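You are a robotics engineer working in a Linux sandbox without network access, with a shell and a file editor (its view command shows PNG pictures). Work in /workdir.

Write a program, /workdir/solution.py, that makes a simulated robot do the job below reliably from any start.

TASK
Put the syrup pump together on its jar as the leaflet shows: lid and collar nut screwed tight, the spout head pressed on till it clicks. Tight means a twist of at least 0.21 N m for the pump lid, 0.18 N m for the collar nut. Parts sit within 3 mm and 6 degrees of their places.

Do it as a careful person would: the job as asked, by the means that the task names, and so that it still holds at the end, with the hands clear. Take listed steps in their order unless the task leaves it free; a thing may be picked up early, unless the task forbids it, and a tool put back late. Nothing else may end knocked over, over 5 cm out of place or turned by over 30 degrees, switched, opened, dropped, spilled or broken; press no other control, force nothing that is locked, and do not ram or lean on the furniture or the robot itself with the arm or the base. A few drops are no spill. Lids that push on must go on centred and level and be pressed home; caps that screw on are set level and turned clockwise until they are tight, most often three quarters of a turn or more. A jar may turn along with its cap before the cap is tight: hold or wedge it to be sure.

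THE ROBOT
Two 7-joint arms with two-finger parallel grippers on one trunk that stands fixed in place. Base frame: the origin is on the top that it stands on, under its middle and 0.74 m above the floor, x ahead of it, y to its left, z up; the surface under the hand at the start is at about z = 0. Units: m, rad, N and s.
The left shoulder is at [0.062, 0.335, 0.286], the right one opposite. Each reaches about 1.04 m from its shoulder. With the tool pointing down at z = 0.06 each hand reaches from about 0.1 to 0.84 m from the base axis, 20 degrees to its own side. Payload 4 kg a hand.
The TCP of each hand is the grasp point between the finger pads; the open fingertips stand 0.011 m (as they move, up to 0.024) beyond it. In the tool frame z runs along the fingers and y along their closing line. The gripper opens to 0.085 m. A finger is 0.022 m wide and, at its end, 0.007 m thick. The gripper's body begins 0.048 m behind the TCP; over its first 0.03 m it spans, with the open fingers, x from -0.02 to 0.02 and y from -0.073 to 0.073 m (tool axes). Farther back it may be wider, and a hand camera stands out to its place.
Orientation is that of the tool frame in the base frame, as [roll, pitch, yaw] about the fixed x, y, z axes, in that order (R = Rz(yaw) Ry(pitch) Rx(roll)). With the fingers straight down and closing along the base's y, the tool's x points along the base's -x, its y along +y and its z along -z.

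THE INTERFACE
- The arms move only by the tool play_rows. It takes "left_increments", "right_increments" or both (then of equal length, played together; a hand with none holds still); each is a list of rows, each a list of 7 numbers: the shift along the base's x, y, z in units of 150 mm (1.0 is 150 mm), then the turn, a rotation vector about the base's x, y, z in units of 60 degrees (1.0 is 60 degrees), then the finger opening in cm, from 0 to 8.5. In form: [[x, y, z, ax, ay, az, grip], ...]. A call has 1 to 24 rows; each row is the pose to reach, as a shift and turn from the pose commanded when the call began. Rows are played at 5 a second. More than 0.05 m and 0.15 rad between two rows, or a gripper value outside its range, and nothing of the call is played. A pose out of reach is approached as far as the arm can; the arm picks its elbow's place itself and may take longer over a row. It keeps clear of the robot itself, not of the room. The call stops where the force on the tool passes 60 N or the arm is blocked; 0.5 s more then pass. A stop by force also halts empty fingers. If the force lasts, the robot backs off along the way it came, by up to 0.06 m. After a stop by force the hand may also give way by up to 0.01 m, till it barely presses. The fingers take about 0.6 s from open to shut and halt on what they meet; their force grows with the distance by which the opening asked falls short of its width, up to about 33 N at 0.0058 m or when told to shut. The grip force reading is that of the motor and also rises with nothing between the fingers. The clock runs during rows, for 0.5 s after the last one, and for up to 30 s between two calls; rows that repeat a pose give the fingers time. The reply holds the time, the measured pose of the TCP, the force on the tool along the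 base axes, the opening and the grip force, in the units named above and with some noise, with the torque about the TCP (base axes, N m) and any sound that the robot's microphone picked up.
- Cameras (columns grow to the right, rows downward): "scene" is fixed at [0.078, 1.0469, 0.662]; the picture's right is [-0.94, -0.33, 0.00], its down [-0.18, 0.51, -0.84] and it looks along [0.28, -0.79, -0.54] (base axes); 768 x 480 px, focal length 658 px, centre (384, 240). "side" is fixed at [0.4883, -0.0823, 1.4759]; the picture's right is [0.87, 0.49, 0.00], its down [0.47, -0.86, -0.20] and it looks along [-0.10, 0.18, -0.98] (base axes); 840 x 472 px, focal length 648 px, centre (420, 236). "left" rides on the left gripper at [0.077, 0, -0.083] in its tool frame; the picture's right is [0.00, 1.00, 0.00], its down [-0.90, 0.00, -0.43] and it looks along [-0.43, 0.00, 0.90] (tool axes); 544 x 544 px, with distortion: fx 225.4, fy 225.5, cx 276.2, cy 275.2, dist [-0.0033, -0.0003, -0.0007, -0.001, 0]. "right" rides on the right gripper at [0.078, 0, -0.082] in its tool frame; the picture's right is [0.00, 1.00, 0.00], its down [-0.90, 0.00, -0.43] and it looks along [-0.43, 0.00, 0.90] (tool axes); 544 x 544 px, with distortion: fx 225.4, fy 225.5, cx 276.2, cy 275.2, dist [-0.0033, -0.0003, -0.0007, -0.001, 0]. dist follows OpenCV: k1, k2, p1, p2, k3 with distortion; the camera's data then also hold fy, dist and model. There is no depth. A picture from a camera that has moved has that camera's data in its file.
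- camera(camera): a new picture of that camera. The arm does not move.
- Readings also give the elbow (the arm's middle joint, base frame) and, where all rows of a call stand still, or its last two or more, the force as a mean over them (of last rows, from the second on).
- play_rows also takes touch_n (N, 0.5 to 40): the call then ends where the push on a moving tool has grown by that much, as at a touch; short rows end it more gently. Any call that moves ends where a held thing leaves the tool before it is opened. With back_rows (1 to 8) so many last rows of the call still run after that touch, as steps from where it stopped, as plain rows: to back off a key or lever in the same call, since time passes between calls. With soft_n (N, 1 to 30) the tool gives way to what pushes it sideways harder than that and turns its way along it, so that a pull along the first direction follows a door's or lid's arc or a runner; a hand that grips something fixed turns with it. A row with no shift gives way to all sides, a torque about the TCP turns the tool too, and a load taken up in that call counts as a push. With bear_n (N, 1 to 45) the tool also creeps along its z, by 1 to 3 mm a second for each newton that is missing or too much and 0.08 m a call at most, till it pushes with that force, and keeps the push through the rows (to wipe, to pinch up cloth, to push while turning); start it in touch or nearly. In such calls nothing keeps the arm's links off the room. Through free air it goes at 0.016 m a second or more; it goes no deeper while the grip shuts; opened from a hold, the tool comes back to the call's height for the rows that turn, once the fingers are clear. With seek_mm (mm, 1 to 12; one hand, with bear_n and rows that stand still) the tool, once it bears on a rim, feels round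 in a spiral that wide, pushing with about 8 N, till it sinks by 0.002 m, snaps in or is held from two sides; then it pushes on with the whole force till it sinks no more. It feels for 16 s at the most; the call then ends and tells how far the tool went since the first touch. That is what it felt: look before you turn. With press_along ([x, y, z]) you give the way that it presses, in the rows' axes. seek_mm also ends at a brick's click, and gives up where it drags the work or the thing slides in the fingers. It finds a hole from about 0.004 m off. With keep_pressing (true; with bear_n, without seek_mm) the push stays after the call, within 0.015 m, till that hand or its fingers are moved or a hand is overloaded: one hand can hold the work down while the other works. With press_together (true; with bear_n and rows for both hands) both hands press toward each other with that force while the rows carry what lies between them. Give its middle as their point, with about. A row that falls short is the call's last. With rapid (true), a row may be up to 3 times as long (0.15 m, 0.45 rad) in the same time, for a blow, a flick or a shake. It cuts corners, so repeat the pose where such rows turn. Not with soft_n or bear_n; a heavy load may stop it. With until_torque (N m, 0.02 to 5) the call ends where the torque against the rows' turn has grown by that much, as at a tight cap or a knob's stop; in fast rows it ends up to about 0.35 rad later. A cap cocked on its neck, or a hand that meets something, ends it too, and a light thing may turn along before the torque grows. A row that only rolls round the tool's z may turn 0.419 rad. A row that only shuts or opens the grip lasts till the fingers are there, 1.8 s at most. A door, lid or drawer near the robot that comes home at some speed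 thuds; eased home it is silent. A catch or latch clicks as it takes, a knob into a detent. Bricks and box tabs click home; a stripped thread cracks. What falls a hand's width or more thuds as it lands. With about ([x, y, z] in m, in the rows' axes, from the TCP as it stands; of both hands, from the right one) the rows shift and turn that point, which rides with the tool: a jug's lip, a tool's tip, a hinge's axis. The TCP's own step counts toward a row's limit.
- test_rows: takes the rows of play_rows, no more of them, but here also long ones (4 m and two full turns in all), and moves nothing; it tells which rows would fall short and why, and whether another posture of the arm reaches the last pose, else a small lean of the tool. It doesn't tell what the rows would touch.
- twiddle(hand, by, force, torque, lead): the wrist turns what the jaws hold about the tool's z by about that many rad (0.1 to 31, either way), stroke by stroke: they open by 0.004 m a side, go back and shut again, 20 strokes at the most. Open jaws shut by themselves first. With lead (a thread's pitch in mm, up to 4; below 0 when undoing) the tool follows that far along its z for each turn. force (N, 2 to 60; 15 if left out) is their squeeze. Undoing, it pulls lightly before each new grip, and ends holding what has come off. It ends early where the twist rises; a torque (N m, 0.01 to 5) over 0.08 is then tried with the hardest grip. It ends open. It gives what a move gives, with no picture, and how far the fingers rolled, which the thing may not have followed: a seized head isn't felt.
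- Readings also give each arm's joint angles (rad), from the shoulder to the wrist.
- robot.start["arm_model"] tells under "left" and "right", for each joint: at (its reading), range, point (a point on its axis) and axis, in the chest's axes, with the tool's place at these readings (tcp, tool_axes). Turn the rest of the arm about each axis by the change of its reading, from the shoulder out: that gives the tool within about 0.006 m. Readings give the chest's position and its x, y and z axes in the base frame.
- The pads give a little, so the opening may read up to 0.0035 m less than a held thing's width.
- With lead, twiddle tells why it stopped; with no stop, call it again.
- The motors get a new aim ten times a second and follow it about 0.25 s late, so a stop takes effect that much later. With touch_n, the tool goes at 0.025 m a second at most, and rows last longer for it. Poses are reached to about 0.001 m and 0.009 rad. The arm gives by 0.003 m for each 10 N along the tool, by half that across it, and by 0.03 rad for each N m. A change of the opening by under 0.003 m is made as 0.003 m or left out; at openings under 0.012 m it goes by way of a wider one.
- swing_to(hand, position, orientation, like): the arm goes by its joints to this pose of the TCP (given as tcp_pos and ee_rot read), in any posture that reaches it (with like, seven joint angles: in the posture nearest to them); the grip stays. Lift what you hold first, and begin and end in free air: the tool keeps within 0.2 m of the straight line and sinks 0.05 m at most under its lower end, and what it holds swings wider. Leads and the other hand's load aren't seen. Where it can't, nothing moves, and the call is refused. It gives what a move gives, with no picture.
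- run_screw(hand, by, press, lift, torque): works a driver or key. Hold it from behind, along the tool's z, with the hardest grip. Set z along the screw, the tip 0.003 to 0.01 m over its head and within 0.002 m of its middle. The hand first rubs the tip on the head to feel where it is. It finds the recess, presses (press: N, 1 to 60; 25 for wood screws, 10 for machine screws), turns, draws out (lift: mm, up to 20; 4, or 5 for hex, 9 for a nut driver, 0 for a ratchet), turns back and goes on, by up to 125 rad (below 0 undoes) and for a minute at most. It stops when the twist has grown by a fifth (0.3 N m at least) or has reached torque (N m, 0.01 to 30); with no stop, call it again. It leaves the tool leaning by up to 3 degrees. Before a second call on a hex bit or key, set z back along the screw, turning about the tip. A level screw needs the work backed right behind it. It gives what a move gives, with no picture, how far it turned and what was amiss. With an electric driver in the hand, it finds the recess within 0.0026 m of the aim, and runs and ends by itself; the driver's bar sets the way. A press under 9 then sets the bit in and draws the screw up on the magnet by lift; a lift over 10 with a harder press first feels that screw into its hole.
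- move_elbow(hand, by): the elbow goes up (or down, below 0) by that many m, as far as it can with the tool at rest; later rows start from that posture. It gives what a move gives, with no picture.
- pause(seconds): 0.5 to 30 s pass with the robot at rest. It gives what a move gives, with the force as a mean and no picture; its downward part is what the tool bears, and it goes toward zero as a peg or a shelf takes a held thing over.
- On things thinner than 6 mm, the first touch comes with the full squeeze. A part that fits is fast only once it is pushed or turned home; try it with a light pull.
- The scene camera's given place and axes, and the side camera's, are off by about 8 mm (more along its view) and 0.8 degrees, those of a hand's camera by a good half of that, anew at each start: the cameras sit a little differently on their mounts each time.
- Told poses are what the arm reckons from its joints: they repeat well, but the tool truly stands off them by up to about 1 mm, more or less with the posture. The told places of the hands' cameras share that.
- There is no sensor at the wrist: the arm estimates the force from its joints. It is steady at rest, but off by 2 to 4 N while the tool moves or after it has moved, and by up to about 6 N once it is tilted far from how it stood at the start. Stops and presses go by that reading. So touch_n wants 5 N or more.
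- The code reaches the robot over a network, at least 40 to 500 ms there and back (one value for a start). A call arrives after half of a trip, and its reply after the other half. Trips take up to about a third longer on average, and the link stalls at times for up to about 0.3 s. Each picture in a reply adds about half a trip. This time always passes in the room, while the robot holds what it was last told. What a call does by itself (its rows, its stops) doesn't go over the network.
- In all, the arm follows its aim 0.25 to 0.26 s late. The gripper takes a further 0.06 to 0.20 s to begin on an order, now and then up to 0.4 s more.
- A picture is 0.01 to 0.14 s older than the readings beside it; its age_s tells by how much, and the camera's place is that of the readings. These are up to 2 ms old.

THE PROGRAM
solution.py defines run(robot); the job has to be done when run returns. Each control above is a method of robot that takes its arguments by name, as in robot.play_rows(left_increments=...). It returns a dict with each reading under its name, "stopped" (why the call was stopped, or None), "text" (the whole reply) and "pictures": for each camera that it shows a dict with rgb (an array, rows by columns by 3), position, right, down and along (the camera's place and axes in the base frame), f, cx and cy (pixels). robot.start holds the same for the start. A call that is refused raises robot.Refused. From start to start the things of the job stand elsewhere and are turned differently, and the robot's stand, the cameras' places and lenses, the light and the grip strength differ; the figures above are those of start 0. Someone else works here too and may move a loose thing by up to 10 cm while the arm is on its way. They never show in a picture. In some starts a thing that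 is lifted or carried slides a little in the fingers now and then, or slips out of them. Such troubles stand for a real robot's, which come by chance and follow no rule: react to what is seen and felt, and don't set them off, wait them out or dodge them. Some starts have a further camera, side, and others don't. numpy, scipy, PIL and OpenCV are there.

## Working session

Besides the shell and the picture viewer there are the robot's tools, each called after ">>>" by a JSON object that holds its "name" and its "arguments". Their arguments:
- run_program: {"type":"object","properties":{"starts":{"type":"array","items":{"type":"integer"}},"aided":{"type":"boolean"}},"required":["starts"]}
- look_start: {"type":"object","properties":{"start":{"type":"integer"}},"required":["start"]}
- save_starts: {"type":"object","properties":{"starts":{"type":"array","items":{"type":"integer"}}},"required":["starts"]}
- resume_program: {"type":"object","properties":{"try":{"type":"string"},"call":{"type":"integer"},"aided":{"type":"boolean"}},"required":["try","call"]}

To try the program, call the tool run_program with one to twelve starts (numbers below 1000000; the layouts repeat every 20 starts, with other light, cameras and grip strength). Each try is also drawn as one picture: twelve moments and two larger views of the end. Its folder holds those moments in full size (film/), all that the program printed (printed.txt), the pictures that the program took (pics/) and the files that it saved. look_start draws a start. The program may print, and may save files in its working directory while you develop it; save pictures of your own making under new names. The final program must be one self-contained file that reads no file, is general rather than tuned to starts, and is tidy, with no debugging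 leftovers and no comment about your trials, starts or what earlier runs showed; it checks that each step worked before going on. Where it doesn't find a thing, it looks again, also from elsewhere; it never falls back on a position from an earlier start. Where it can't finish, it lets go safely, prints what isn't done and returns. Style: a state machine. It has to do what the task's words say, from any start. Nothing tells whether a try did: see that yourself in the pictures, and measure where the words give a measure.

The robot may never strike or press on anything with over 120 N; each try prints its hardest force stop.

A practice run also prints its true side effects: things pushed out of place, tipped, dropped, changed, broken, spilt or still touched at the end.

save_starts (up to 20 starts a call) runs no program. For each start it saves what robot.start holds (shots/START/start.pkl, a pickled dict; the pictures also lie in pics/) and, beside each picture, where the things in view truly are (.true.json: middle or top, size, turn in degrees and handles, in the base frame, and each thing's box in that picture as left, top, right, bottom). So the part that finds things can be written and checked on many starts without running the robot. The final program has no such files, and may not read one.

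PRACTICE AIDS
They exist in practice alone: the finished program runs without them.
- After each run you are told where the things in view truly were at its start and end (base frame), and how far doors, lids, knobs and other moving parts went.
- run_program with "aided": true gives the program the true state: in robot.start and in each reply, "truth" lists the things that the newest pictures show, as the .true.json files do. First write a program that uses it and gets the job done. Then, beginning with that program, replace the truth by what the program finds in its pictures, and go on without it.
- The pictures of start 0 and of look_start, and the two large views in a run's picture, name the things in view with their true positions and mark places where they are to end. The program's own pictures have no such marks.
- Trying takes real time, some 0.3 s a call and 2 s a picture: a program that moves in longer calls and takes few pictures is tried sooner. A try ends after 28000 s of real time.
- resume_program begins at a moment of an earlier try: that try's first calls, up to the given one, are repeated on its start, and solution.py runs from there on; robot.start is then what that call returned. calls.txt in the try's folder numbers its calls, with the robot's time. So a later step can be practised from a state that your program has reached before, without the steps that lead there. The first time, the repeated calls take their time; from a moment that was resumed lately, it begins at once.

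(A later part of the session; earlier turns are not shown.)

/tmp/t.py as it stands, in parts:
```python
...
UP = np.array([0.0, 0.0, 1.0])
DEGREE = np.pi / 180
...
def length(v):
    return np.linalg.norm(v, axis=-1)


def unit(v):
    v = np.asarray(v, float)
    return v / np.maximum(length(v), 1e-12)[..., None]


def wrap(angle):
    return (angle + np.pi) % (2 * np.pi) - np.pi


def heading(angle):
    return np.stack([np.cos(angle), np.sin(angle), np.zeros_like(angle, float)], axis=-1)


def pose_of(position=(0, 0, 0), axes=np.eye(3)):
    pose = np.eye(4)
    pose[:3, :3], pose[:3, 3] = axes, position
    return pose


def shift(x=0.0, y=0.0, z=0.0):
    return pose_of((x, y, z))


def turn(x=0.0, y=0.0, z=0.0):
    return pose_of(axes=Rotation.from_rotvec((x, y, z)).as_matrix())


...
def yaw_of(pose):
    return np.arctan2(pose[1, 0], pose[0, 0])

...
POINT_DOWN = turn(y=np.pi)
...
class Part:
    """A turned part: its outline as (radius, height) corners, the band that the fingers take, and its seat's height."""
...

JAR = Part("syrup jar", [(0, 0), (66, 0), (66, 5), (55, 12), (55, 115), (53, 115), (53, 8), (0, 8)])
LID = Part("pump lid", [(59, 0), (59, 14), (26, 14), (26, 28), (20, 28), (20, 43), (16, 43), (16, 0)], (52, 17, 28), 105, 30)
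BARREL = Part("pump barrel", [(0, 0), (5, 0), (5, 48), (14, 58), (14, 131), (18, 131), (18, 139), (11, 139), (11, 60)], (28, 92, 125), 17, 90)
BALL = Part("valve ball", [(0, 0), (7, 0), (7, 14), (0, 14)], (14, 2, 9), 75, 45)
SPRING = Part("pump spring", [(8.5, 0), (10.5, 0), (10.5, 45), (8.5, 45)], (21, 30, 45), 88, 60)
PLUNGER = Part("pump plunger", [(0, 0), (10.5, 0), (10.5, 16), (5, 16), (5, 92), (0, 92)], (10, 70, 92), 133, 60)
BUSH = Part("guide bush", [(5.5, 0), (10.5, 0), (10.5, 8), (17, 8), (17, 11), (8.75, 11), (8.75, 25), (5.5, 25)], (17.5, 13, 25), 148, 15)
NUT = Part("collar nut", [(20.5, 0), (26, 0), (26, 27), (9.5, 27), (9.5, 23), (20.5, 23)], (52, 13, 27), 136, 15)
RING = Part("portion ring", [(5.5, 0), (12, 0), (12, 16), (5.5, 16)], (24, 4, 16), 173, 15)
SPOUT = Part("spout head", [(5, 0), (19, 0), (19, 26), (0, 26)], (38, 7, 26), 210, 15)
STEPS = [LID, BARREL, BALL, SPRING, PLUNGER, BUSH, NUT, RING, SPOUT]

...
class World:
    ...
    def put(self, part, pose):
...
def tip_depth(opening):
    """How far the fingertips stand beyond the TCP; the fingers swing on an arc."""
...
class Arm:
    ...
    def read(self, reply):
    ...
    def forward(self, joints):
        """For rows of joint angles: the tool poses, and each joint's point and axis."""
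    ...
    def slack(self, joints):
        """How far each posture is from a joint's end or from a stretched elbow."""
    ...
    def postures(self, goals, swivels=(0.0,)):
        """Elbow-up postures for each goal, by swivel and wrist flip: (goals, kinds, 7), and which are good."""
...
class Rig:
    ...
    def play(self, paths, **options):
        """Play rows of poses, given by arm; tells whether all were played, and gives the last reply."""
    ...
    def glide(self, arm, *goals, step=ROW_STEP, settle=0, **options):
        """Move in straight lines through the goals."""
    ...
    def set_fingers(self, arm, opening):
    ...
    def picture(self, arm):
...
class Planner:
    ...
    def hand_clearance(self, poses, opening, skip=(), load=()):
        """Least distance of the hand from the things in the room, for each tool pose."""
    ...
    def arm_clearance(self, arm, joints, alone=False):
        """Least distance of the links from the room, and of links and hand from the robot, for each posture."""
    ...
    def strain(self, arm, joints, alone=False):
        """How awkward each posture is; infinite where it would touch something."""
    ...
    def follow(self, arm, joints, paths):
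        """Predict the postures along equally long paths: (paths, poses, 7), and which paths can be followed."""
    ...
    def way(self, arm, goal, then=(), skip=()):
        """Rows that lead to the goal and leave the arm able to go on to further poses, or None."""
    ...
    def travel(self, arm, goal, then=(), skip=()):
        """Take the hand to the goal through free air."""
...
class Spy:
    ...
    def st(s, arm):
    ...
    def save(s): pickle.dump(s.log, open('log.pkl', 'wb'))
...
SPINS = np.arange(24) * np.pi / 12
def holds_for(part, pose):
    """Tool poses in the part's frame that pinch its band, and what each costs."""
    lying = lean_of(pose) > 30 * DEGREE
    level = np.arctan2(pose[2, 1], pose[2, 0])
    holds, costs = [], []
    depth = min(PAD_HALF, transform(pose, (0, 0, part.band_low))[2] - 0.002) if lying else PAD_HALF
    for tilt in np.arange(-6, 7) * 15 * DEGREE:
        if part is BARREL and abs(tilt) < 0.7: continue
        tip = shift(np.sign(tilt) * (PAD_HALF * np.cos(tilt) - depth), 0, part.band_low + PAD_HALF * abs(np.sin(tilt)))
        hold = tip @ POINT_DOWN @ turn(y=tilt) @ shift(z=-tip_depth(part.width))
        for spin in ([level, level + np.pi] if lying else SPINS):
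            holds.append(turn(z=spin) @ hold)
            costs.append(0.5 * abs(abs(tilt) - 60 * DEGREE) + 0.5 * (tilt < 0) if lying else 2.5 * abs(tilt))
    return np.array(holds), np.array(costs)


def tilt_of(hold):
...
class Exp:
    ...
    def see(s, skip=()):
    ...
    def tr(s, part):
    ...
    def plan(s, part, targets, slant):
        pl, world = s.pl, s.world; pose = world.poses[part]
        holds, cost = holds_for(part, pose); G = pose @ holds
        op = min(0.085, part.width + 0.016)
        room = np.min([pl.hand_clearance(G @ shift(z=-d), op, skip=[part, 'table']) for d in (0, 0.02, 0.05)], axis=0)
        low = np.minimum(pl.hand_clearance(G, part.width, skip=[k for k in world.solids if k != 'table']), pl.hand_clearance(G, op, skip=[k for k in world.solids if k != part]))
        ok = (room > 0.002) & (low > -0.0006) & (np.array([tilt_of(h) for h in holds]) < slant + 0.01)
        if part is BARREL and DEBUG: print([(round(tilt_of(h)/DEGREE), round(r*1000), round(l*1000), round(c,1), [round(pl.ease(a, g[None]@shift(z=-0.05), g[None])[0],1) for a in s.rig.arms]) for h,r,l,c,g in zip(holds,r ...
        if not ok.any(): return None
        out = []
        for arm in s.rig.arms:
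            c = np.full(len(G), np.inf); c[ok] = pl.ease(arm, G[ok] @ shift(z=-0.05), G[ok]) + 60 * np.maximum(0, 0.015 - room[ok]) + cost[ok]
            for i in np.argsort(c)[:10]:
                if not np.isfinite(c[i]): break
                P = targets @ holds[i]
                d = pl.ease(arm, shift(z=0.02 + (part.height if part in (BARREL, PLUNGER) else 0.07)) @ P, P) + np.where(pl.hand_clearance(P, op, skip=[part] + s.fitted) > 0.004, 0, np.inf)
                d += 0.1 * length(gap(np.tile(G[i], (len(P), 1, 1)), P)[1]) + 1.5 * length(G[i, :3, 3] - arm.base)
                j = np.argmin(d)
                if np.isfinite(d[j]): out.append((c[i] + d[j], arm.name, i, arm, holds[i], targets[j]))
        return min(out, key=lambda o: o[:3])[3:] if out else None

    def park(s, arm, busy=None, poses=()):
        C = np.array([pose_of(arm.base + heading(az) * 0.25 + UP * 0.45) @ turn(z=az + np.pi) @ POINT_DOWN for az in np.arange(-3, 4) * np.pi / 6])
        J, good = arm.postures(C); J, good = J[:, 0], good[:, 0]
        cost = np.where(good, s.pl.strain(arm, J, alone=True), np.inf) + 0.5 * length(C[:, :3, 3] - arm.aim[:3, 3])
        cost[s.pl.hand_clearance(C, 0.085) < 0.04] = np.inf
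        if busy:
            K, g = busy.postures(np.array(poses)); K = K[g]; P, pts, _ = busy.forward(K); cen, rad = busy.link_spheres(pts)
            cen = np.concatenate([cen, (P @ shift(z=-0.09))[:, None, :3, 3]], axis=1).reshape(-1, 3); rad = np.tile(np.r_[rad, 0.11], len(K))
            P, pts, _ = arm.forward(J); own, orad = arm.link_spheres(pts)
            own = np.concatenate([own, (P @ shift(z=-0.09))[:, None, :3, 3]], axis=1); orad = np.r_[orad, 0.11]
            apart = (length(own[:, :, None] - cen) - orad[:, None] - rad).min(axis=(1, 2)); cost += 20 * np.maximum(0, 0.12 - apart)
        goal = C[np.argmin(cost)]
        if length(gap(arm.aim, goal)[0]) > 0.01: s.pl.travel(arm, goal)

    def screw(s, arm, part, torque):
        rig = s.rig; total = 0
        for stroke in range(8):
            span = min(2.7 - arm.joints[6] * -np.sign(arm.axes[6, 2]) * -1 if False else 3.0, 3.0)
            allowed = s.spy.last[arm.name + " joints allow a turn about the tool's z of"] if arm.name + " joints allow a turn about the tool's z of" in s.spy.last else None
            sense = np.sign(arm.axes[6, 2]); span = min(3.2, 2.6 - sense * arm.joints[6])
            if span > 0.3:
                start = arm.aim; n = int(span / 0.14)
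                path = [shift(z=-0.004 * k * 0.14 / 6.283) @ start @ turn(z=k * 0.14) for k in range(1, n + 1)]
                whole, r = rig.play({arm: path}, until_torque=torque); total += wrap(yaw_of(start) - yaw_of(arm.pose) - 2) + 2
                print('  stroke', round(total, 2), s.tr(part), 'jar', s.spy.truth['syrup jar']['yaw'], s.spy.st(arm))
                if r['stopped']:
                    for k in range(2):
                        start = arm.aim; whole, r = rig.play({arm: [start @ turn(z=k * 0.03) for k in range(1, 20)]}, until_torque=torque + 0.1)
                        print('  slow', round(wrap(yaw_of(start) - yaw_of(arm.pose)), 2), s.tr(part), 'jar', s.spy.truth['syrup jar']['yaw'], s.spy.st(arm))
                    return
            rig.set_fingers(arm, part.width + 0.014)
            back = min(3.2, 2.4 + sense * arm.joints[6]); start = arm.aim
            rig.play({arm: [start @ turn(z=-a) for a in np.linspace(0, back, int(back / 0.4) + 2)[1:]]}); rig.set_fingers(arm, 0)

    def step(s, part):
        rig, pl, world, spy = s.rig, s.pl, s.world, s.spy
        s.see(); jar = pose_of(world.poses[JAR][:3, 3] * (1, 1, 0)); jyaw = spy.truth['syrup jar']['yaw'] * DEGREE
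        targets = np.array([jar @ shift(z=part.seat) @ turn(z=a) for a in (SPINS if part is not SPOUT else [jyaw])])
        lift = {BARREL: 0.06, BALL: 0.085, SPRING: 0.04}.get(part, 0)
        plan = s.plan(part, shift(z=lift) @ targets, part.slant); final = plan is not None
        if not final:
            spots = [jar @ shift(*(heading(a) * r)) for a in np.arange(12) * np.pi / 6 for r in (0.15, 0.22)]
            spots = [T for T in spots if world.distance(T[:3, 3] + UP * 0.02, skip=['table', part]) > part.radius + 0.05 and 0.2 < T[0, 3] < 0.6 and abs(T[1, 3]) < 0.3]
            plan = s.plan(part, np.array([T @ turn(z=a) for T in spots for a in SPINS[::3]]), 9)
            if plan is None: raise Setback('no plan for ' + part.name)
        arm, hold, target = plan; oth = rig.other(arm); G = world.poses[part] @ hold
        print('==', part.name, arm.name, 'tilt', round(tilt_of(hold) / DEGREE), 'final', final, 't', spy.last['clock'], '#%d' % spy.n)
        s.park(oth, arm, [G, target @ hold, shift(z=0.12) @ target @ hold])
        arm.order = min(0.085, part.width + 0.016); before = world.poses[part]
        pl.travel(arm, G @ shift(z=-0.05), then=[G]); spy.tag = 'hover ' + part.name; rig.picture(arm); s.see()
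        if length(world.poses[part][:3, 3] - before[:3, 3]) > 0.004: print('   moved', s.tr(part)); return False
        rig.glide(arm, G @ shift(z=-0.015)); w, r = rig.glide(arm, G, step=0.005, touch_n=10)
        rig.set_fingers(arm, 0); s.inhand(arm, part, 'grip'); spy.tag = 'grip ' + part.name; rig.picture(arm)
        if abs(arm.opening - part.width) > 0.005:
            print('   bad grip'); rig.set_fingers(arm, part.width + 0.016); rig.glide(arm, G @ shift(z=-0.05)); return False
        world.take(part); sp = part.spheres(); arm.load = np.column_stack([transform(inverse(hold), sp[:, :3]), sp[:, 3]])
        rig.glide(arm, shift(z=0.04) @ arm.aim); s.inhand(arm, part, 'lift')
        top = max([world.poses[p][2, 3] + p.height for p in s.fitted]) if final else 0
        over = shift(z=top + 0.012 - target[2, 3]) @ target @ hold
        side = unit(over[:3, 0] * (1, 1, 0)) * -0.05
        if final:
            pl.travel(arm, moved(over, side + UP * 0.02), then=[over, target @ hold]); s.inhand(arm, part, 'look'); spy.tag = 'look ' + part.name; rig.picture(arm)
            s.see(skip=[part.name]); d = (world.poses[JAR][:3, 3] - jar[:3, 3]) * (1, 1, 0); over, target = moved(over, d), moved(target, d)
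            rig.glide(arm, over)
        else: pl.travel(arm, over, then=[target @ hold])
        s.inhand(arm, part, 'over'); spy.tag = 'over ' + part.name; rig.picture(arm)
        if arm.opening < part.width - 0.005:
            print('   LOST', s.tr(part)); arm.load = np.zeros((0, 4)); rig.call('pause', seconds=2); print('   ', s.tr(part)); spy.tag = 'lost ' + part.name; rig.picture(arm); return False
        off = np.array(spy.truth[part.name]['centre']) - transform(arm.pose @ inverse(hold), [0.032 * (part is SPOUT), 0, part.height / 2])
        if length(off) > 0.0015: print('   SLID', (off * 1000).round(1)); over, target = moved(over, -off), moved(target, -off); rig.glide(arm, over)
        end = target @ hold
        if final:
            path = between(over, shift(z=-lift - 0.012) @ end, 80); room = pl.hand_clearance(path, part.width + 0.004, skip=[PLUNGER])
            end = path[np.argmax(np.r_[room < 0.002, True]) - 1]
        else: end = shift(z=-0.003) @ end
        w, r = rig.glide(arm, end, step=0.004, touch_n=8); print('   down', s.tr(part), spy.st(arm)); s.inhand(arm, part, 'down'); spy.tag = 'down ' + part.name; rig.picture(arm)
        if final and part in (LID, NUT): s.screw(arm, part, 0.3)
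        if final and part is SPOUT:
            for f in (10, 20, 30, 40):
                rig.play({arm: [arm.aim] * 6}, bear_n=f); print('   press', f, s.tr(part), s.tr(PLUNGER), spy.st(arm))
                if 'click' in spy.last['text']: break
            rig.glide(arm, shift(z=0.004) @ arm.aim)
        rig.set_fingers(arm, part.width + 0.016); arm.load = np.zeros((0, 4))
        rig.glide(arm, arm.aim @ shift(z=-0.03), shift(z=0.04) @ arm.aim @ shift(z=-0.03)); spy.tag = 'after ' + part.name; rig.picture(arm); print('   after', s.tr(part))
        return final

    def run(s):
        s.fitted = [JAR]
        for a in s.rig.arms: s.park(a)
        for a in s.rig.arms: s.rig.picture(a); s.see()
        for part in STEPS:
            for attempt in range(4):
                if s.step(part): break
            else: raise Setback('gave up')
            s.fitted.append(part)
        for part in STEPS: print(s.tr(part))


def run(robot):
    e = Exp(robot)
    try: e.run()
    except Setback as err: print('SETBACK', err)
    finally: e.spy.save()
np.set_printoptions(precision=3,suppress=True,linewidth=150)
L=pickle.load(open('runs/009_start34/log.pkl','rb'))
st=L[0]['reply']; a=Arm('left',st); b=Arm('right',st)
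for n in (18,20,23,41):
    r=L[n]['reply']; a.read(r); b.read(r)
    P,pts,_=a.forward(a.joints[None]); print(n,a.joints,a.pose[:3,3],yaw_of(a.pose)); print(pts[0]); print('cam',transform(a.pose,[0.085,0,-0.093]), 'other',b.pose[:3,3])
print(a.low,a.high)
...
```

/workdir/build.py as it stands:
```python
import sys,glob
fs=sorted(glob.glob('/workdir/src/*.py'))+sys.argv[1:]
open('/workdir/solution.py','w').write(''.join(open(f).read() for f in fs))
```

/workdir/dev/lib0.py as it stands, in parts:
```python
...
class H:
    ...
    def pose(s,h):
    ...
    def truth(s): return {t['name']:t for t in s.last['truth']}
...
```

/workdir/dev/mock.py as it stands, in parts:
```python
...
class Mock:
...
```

View /workdir/view/s.png

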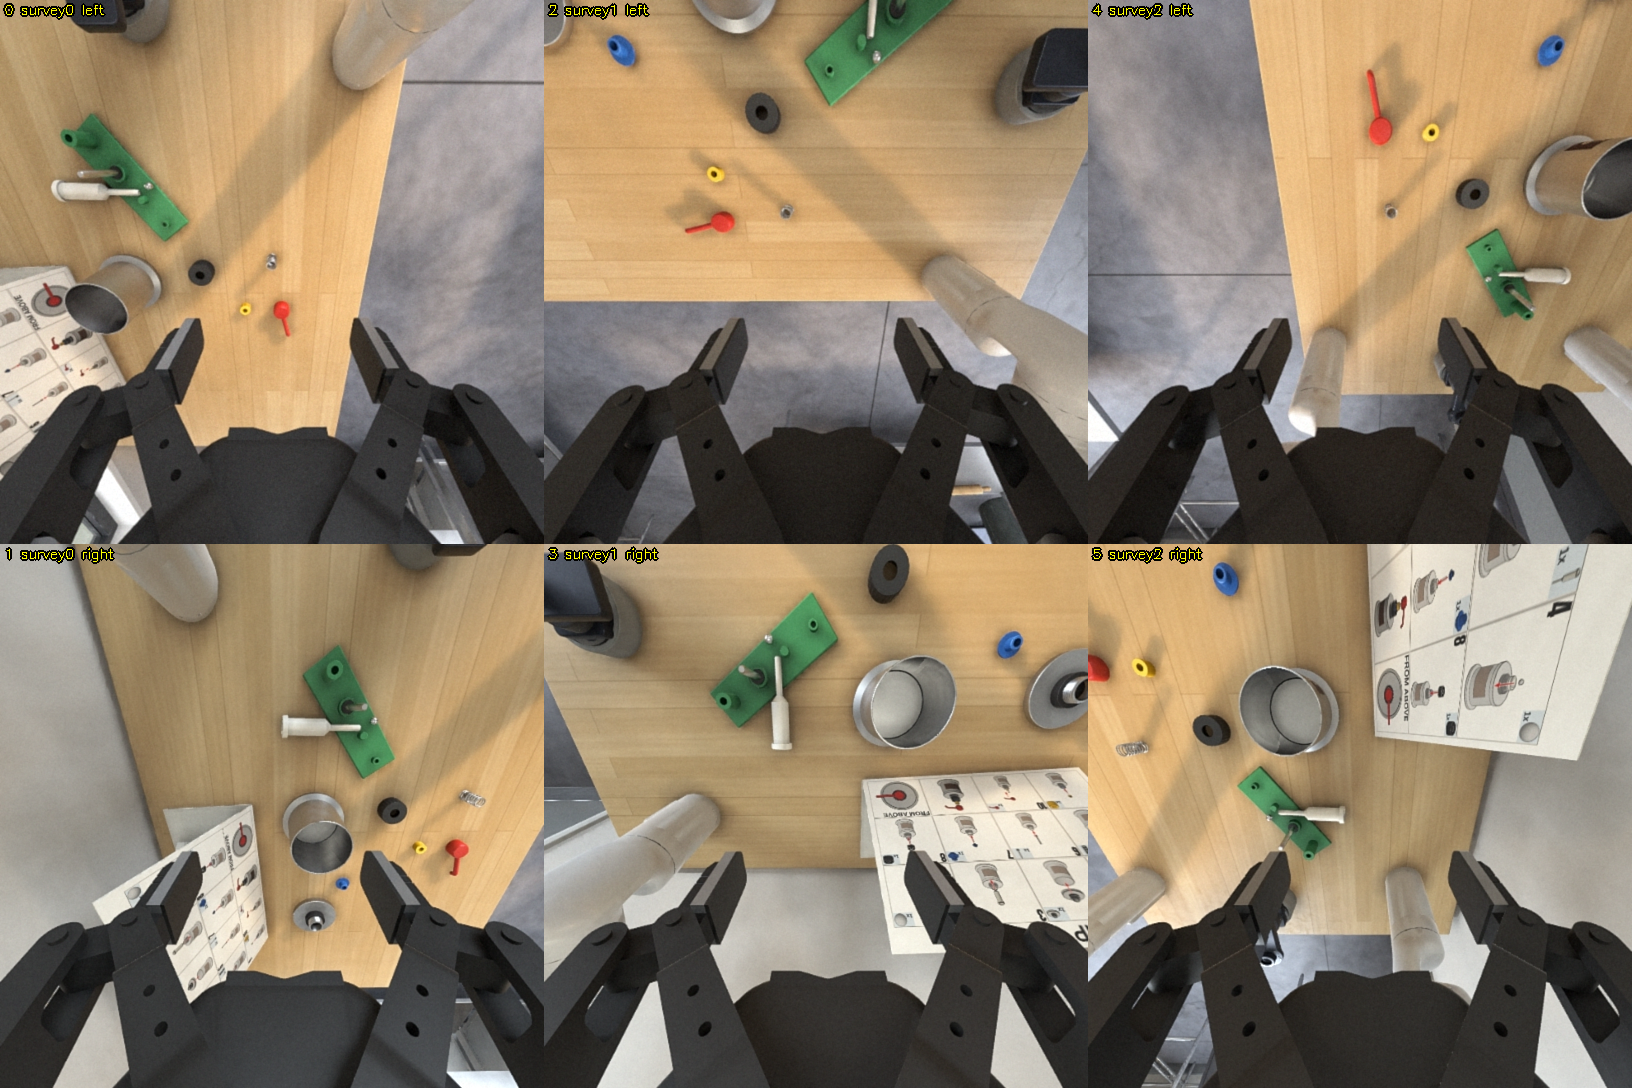

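```bash
cd /workdir && python3 - <<'EOF'
s=open('/workdir/src/20_parts.py').read()
a=s.index('JAR = Part'); b=s.index('STEPS = ')
s=s[:a]+'''JAR = Part("syrup jar", [(0, 0), (66, 0), (66, 5), (55, 12), (55, 115), (53, 115), (53, 8), (0, 8)])
LID = Part("pump lid", [(59, 0), (59, 14), (26, 14), (26, 28), (20, 28), (20, 43), (16, 43), (16, 0)], (52, 17, 28), 105, 30)
BARREL = Part("pump barrel", [(0, 0), (5, 0), (5, 48), (14, 58), (14, 130), (18, 130), (18, 139), (11, 139), (11, 60)], (28, 92, 125), 18, 90)
BALL = Part("valve ball", [(0, 0), (7, 0), (7, 14), (0, 14)], (14, 1.6, 9), 84, 45)
SPRING = Part("pump spring", [(8.5, 0), (10.5, 0), (10.5, 45), (8.5, 45)], (21, 26, 45), 86, 90)
PLUNGER = Part("pump plunger", [(0, 0), (10.5, 0), (10.5, 16), (5, 16), (5, 92), (0, 92)], (10, 64, 92), 131, 90)
BUSH = Part("guide bush", [(5.5, 0), (10.5, 0), (10.5, 8), (17, 8), (17, 11), (8.75, 11), (8.75, 25), (5.5, 25)], (17.5, 12.5, 25), 149, 15)
NUT = Part("collar nut", [(20.5, 0), (26, 0), (26, 27), (9.5, 27), (9.5, 23), (20.5, 23)], (52, 10, 27), 145, 15)
RING = Part("portion ring", [(5.5, 0), (12, 0), (12, 16), (5.5, 16)], (24, 2.5, 16), 174, 15)
SPOUT = Part("spout head", [(5, 0), (19, 0), (19, 26), (0, 26)], (38, 6, 26), 210, 15)
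'''+s[b:]
open('/workdir/src/20_parts.py','w').write(s)
s=open('/workdir/dev/exp3.py').read()
a=s.index("    def screw("); b=s.index("    def step(")
s=s[:a]+'''    def sweep(s, arm, opening):
        angles = np.arange(1, 41) * 0.14; pl = s.pl
        paths = np.array([[arm.aim @ turn(z=sg * a) for a in angles] for sg in (-1, 1)])
        track, _ = pl.follow(arm, np.tile(arm.joints, (2, 1)), paths); J = track.reshape(-1, 7)
        ok = (arm.slack(J) > min(0.2, arm.slack(arm.joints) - 0.02)) & (pl.arm_clearance(arm, J) > min(0.03, pl.arm_clearance(arm, arm.joints[None])[0] - 0.003)) & (pl.hand_clearance(paths.reshape(-1, 4, 4), opening, skip=s.fitted) > 0.008)
        return [np.argmin(np.r_[o, False]) for o in ok.reshape(2, -1)]

    def screw(s, arm, part, torque):
        rig = s.rig; total = 0
        for stroke in range(14):
            back, n = s.sweep(arm, part.width + 0.014); n = min(n, 24)
            if n > 2:
                start = arm.aim
                path = [shift(z=-0.004 * k * 0.14 / 6.283) @ start @ turn(z=k * 0.14) for k in range(1, n + 1)]
                whole, r = rig.play({arm: path}, until_torque=torque); total += wrap(yaw_of(start) - yaw_of(arm.pose) - 2) + 2
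                print('  stroke', round(total, 2), s.tr(part), 'jar', s.spy.truth['syrup jar']['yaw'], s.spy.st(arm))
                if r['stopped']:
                    for k in range(2):
                        start = arm.aim; whole, r = rig.play({arm: [start @ turn(z=k * 0.03) for k in range(1, 20)]}, until_torque=torque + 0.1)
                        print('  slow', round(wrap(yaw_of(start) - yaw_of(arm.pose)), 2), s.tr(part), 'jar', s.spy.truth['syrup jar']['yaw'], s.spy.st(arm))
                    return
            rig.set_fingers(arm, part.width + 0.014)
            back, n = s.sweep(arm, part.width + 0.014); back = min(back, 24) * 0.14; start = arm.aim
            if back < 0.3: print('   no sweep'); return
            rig.play({arm: [start @ turn(z=-a) for a in np.linspace(0, back, int(back / 0.3) + 2)[1:]]}); rig.set_fingers(arm, 0)

    def survey(s):
        rig, pl = s.rig, s.pl; sg = {a: 1 if a.name == 'left' else -1 for a in rig.arms}
        un = {a: np.sign(a.joints[6]) * np.sign(a.axes[6, 2]) for a in rig.arms}
        for i, (x, y, z, yaw) in enumerate([(0.36, 0.22, 0.36, 0), (0.33, 0.2, 0.36, 1), (0.38, 0.24, 0.36, 2), (0.30, 0.2, 0.36, 3)]):
            s.spy.tag = 'survey%d' % i
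            goals = {a: shift(x, sg[a] * y, z) @ turn(z=-un[a] * yaw * np.pi / 2) @ POINT_DOWN for a in rig.arms}
            try:
                rows = {a: pl.way(a, g) for a, g in goals.items()}
                if any(r is None for r in rows.values()):
                    for a, g in goals.items(): pl.travel(a, g)
                else: rig.play(rows)
            except Setback as e: print(s.spy.tag, e)
            for a in rig.arms: rig.picture(a); s.see()

'''+s[b:]
s=s.replace("""        for a in s.rig.arms: s.park(a)
        for a in s.rig.arms: s.rig.picture(a); s.see()
""","""        s.survey()
        for a in s.rig.arms: s.park(a)
""")
s=s.replace("""        hold = tip @ POINT_DOWN @ turn(y=tilt) @ shift(z=-tip_depth(part.width))
        for spin in ([level, level + np.pi] if lying else SPINS):
            holds.append(turn(z=spin) @ hold)
            costs.append(0.5 * abs(abs(tilt) - 60 * DEGREE) + 0.5 * (tilt < 0) if lying else 2.5 * abs(tilt))
""","""        hold = tip @ POINT_DOWN @ turn(y=tilt) @ shift(z=-tip_depth(part.width))
        for dz in ((0, -0.016, -0.032) if part is BARREL else (0,)):
          for spin in ([level + a + b for a in (0, np.pi) for b in (0, 0.15, -0.15, 0.3, -0.3)] if lying else SPINS):
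            holds.append(turn(z=spin) @ shift(z=dz) @ hold)
            costs.append(0.5 * abs(abs(tilt) - 60 * DEGREE) + 0.5 * (tilt < 0) - 20 * dz + 3 * abs(np.sin(spin - level)) if lying else 2.5 * abs(tilt))
""")
s=s.replace("op = min(0.085, part.width + 0.016)","op = min(0.085, part.width + 0.012)").replace("arm.order = min(0.085, part.width + 0.016); before","arm.order = min(0.085, part.width + 0.012); before")
s=s.replace("""        pl.travel(arm, G @ shift(z=-0.05), then=[G]); spy.tag""","""        H = G @ shift(-0.035, 0, -0.07)
        if pl.hand_clearance(np.array([H, G @ shift(-0.02, 0, -0.06)]), arm.order).min() < 0.015 or pl.way(arm, H, [G @ shift(z=-0.05), G]) is None: H = G @ shift(z=-0.05)
        pl.travel(arm, H, then=[G @ shift(z=-0.05), G]); spy.tag""")
s=s.replace("rig.glide(arm, G @ shift(z=-0.015)); w, r","rig.glide(arm, G @ shift(z=-0.05), G @ shift(z=-0.015)); w, r")
s=s.replace("side = unit(over[:3, 0] * (1, 1, 0)) * -0.05","side = unit((over[:3, 0] * 0.078 - over[:3, 2] * 0.1) * (1, 1, 0)) * -0.05")
s=s.replace("for f in (10, 20, 30, 40):","for f in (15, 25, 35, 45):").replace("'click' in","'snap' in")
s=s.replace("if length(off) > 0.0015:","if length(off) > 0.002:")
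s=s.replace("""                if s.step(part): break
""","""                try:
                    if s.step(part): break
                except Setback as e:
                    print('SETBACK', e)
                    if any(len(a.load) for a in s.rig.arms): raise
""")
s=s.replace("""    finally: e.spy.save()""","""    finally:
        e.spy.save(); builtins.print(' ; '.join(l.strip()[:90] for l in LINES if any(k in l for k in ('SLID', 'LOST', 'moved', 'bad grip', 'SETBACK', 'no sweep', 'heard', 'reach'))).ljust(1500))
import builtins
LINES = []
def print(*a):
    LINES.append(' '.join(map(str, a))); open('out.txt', 'a').write(LINES[-1] + '\\n')""").replace(".ljust(1500)","[:900]")
open('/workdir/dev/exp3.py','w').write(s)
EOF
python3 build.py dev/common.py dev/exp3.py && cat solution.py dev/mock.py > /tmp/t.py && cat >> /tmp/t.py <<'EOF'
import time
np.set_printoptions(legacy='1.25')
for i in range(20):
    m=Mock(i); e=Exp(m); e.fitted=[JAR]; t0=time.time(); o=[]
    jar = pose_of(e.world.poses[JAR][:3, 3] * (1, 1, 0))
    e.survey(); [e.park(a) for a in e.rig.arms]
    for part in STEPS[:2]:
        targets = np.array([jar @ shift(z=part.seat+{BARREL: 0.06, BALL: 0.085, SPRING: 0.04}.get(part, 0)) @ turn(z=a) for a in (SPINS if part is not SPOUT else [e.spy.truth['syrup jar']['yaw']*DEGREE])])
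        p=e.plan(part,targets,part.slant); o.append('--' if p is None else p[0].name[0]+str(round(tilt_of(p[1])/DEGREE))+('v' if p[1][2,0]<-0.1 else '')+' h%d'%(1000*p[1][2,3]))
        e.world.put(part,jar@shift(z=part.seat)); e.fitted.append(part)
    builtins.print(i,o,m.swings,m.elbows,LINES); LINES.clear()
EOF
cd /tmp && python3 /tmp/t.py
```

```text
0 ['l0 h37', 'r45 h116'] 0 0 []
1 ['l0 h37', 'l75 h92'] 0 0 []
2 ['r0 h37', 'r75v h108'] 0 0 []
Traceback (most recent call last):
  File "/tmp/t.py", line 852, in <module>
    e.survey(); [e.park(a) for a in e.rig.arms]
                 ~~~~~~^^^
  File "/tmp/t.py", line 686, in park
    if length(gap(arm.aim, goal)[0]) > 0.01: s.pl.travel(arm, goal)
                                             ~~~~~~~~~~~^^^^^^^^^^^
  File "/tmp/t.py", line 554, in travel
    raise Setback(f"no clear way for the {arm.name} hand")
Setback: no clear way for the right hand
```

```bash
cd /tmp && cat /workdir/solution.py /workdir/dev/mock.py > /tmp/t.py && cat >> /tmp/t.py <<'EOF'
np.set_printoptions(precision=3,suppress=True,linewidth=150)
for i in range(20):
    m=Mock(i); e=Exp(m); e.fitted=[JAR]
    e.survey(); 
    for a in e.rig.arms:
        q=a.joints.copy(); c=e.pl.arm_clearance(a,q[None]); c2=e.pl.arm_clearance(a,q[None],True); el=a.forward(q[None])[1][0,3]
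        try: e.park(a); r='ok'
        except Setback as x: r=x
        if r!='ok' or i<1: builtins.print(i,a.name,q,c,c2,el,r,LINES)
    LINES.clear()
EOF
python3 /tmp/t.py
```

```text
0 left [ 0.428 -0.093 -0.055  1.776 -0.005  1.459  1.088] [0.177] [0.177] [0.026 0.351 0.705] ok []
0 right [ 0.479 -0.093 -0.011  1.776 -0.001  1.459 -2.061] [0.165] [0.165] [ 0.028 -0.353  0.705] ok []
3 right [-0.378 -0.109 -0.755  1.758 -0.075  1.464 -1.936] [0.054] [0.054] [ 0.011 -0.318  0.704] no clear way for the right hand []
```

```bash
cd /tmp && cat /workdir/solution.py /workdir/dev/mock.py > /tmp/t.py && cat >> /tmp/t.py <<'EOF'
np.set_printoptions(precision=3,suppress=True,linewidth=150)
m=Mock(3); e=Exp(m); e.fitted=[JAR]; e.survey(); e.park(e.rig.arms[0]); arm=e.rig.arms[1]; pl=e.pl
C = np.array([pose_of(arm.base + heading(az) * 0.25 + UP * 0.45) @ turn(z=az + np.pi) @ POINT_DOWN for az in np.arange(-3, 4) * np.pi / 6])
J, good = arm.postures(C); builtins.print(J[:,0],good[:,0],pl.strain(arm,J[:,0],True),pl.hand_clearance(C,0.085),[pl.way(arm,c) is not None for c in C], length(C[:, :3, 3] - arm.aim[:3, 3]))
builtins.print(pl.arm_clearance(arm,J[:,0]), e.rig.arms[0].pose[:3,3])
EOF
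python3 /tmp/t.py
```

```text
[[-1.572 -0.141  0.003  1.529  0.     1.754  0.004]
 [-1.049 -0.141  0.003  1.529  0.     1.754  0.004]
 [-0.525 -0.141  0.003  1.529  0.     1.754  0.004]
 [-0.002 -0.141  0.003  1.529  0.     1.754  0.004]
 [ 0.522 -0.141  0.003  1.529  0.     1.754  0.004]
 [ 1.046 -0.141  0.003  1.529  0.     1.754  0.004]
 [ 1.569 -0.141  0.003  1.529  0.     1.754  0.004]] [ True  True  True  True  True  True  True] [  inf   inf   inf 0.673   inf   inf   inf] [-0.251 -0.206 -0.094  0.029  0.163  0.194  0.079] [False, False, False, True, True, True, False] [0.458 0.376 0.271 0.158 0.093 0.17  0.283]
[-0.198 -0.165 -0.073  0.037  0.008 -0.012 -0.017] [0.277 0.205 0.45 ]
```

```bash
cd /workdir && sed -i 's/C = np.array(\[pose_of(arm.base + heading(az) \* 0.25 + UP \* 0.45) @ turn(z=az + np.pi) @ POINT_DOWN for az in np.arange(-3, 4) \* np.pi \/ 6\])/C = np.array([pose_of(arm.base + heading(az) * r + UP * 0.45) @ turn(z=az + np.pi) @ POINT_DOWN for r in (0.25, 0.34) for az in np.arange(-6, 7) * np.pi \/ 12])/; s/hand_clearance(C, 0.085) < 0.04\]/hand_clearance(C, 0.085) < 0.025]/' dev/exp3.py && python3 build.py dev/common.py dev/exp3.py && cat solution.py dev/mock.py > /tmp/t.py && cat >> /tmp/t.py <<'EOF'
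import time
np.set_printoptions(legacy='1.25')
for i in range(20):
    m=Mock(i); e=Exp(m); e.fitted=[JAR]; t0=time.time(); o=[]
    jar = pose_of(e.world.poses[JAR][:3, 3] * (1, 1, 0))
    e.survey(); [e.park(a) for a in e.rig.arms]
    for part in STEPS[:2]:
        targets = np.array([jar @ shift(z=part.seat+{BARREL: 0.06, BALL: 0.085, SPRING: 0.04}.get(part, 0)) @ turn(z=a) for a in (SPINS if part is not SPOUT else [e.spy.truth['syrup jar']['yaw']*DEGREE])])
        p=e.plan(part,targets,part.slant); o.append('--' if p is None else p[0].name[0]+str(round(tilt_of(p[1])/DEGREE))+('v' if p[1][2,0]<-0.1 else '')+' h%d'%(1000*p[1][2,3]))
        e.world.put(part,jar@shift(z=part.seat)); e.fitted.append(part)
    builtins.print(i,o,m.swings,m.elbows,LINES); LINES.clear()
EOF
cd /tmp && python3 /tmp/t.py
```

```text
0 ['l0 h37', 'r45 h116'] 0 0 []
1 ['l0 h37', 'l75 h92'] 0 0 []
2 ['r0 h37', 'r75v h108'] 0 0 []
3 ['r0 h37', 'l60 h113'] 0 0 []
4 ['r0 h37', 'l90 h103'] 0 0 []
5 ['l15v h39', 'r90 h103'] 0 0 []
6 ['l0 h37', 'r75 h108'] 0 0 []
7 ['l15v h39', 'r60 h81'] 0 0 []
8 ['r0 h37', 'r60 h113'] 0 0 []
9 ['l0 h37', 'r75 h108'] 0 0 []
10 ['l0 h37', 'r90v h71'] 0 0 []
11 ['l0 h37', 'r75 h76'] 0 0 []
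12 ['r15 h39', 'l75 h108'] 0 0 []
13 ['r15 h39', 'r60 h113'] 0 0 []
14 ['l0 h37', 'l60 h113'] 0 0 []
15 ['l15v h39', 'l75 h108'] 0 0 []
16 ['r0 h37', 'r90v h103'] 0 0 []
17 ['l0 h37', 'l45 h116'] 0 0 []
18 ['l0 h37', 'l75v h108'] 0 0 []
19 ['r0 h37', 'r90 h103'] 0 0 []
```

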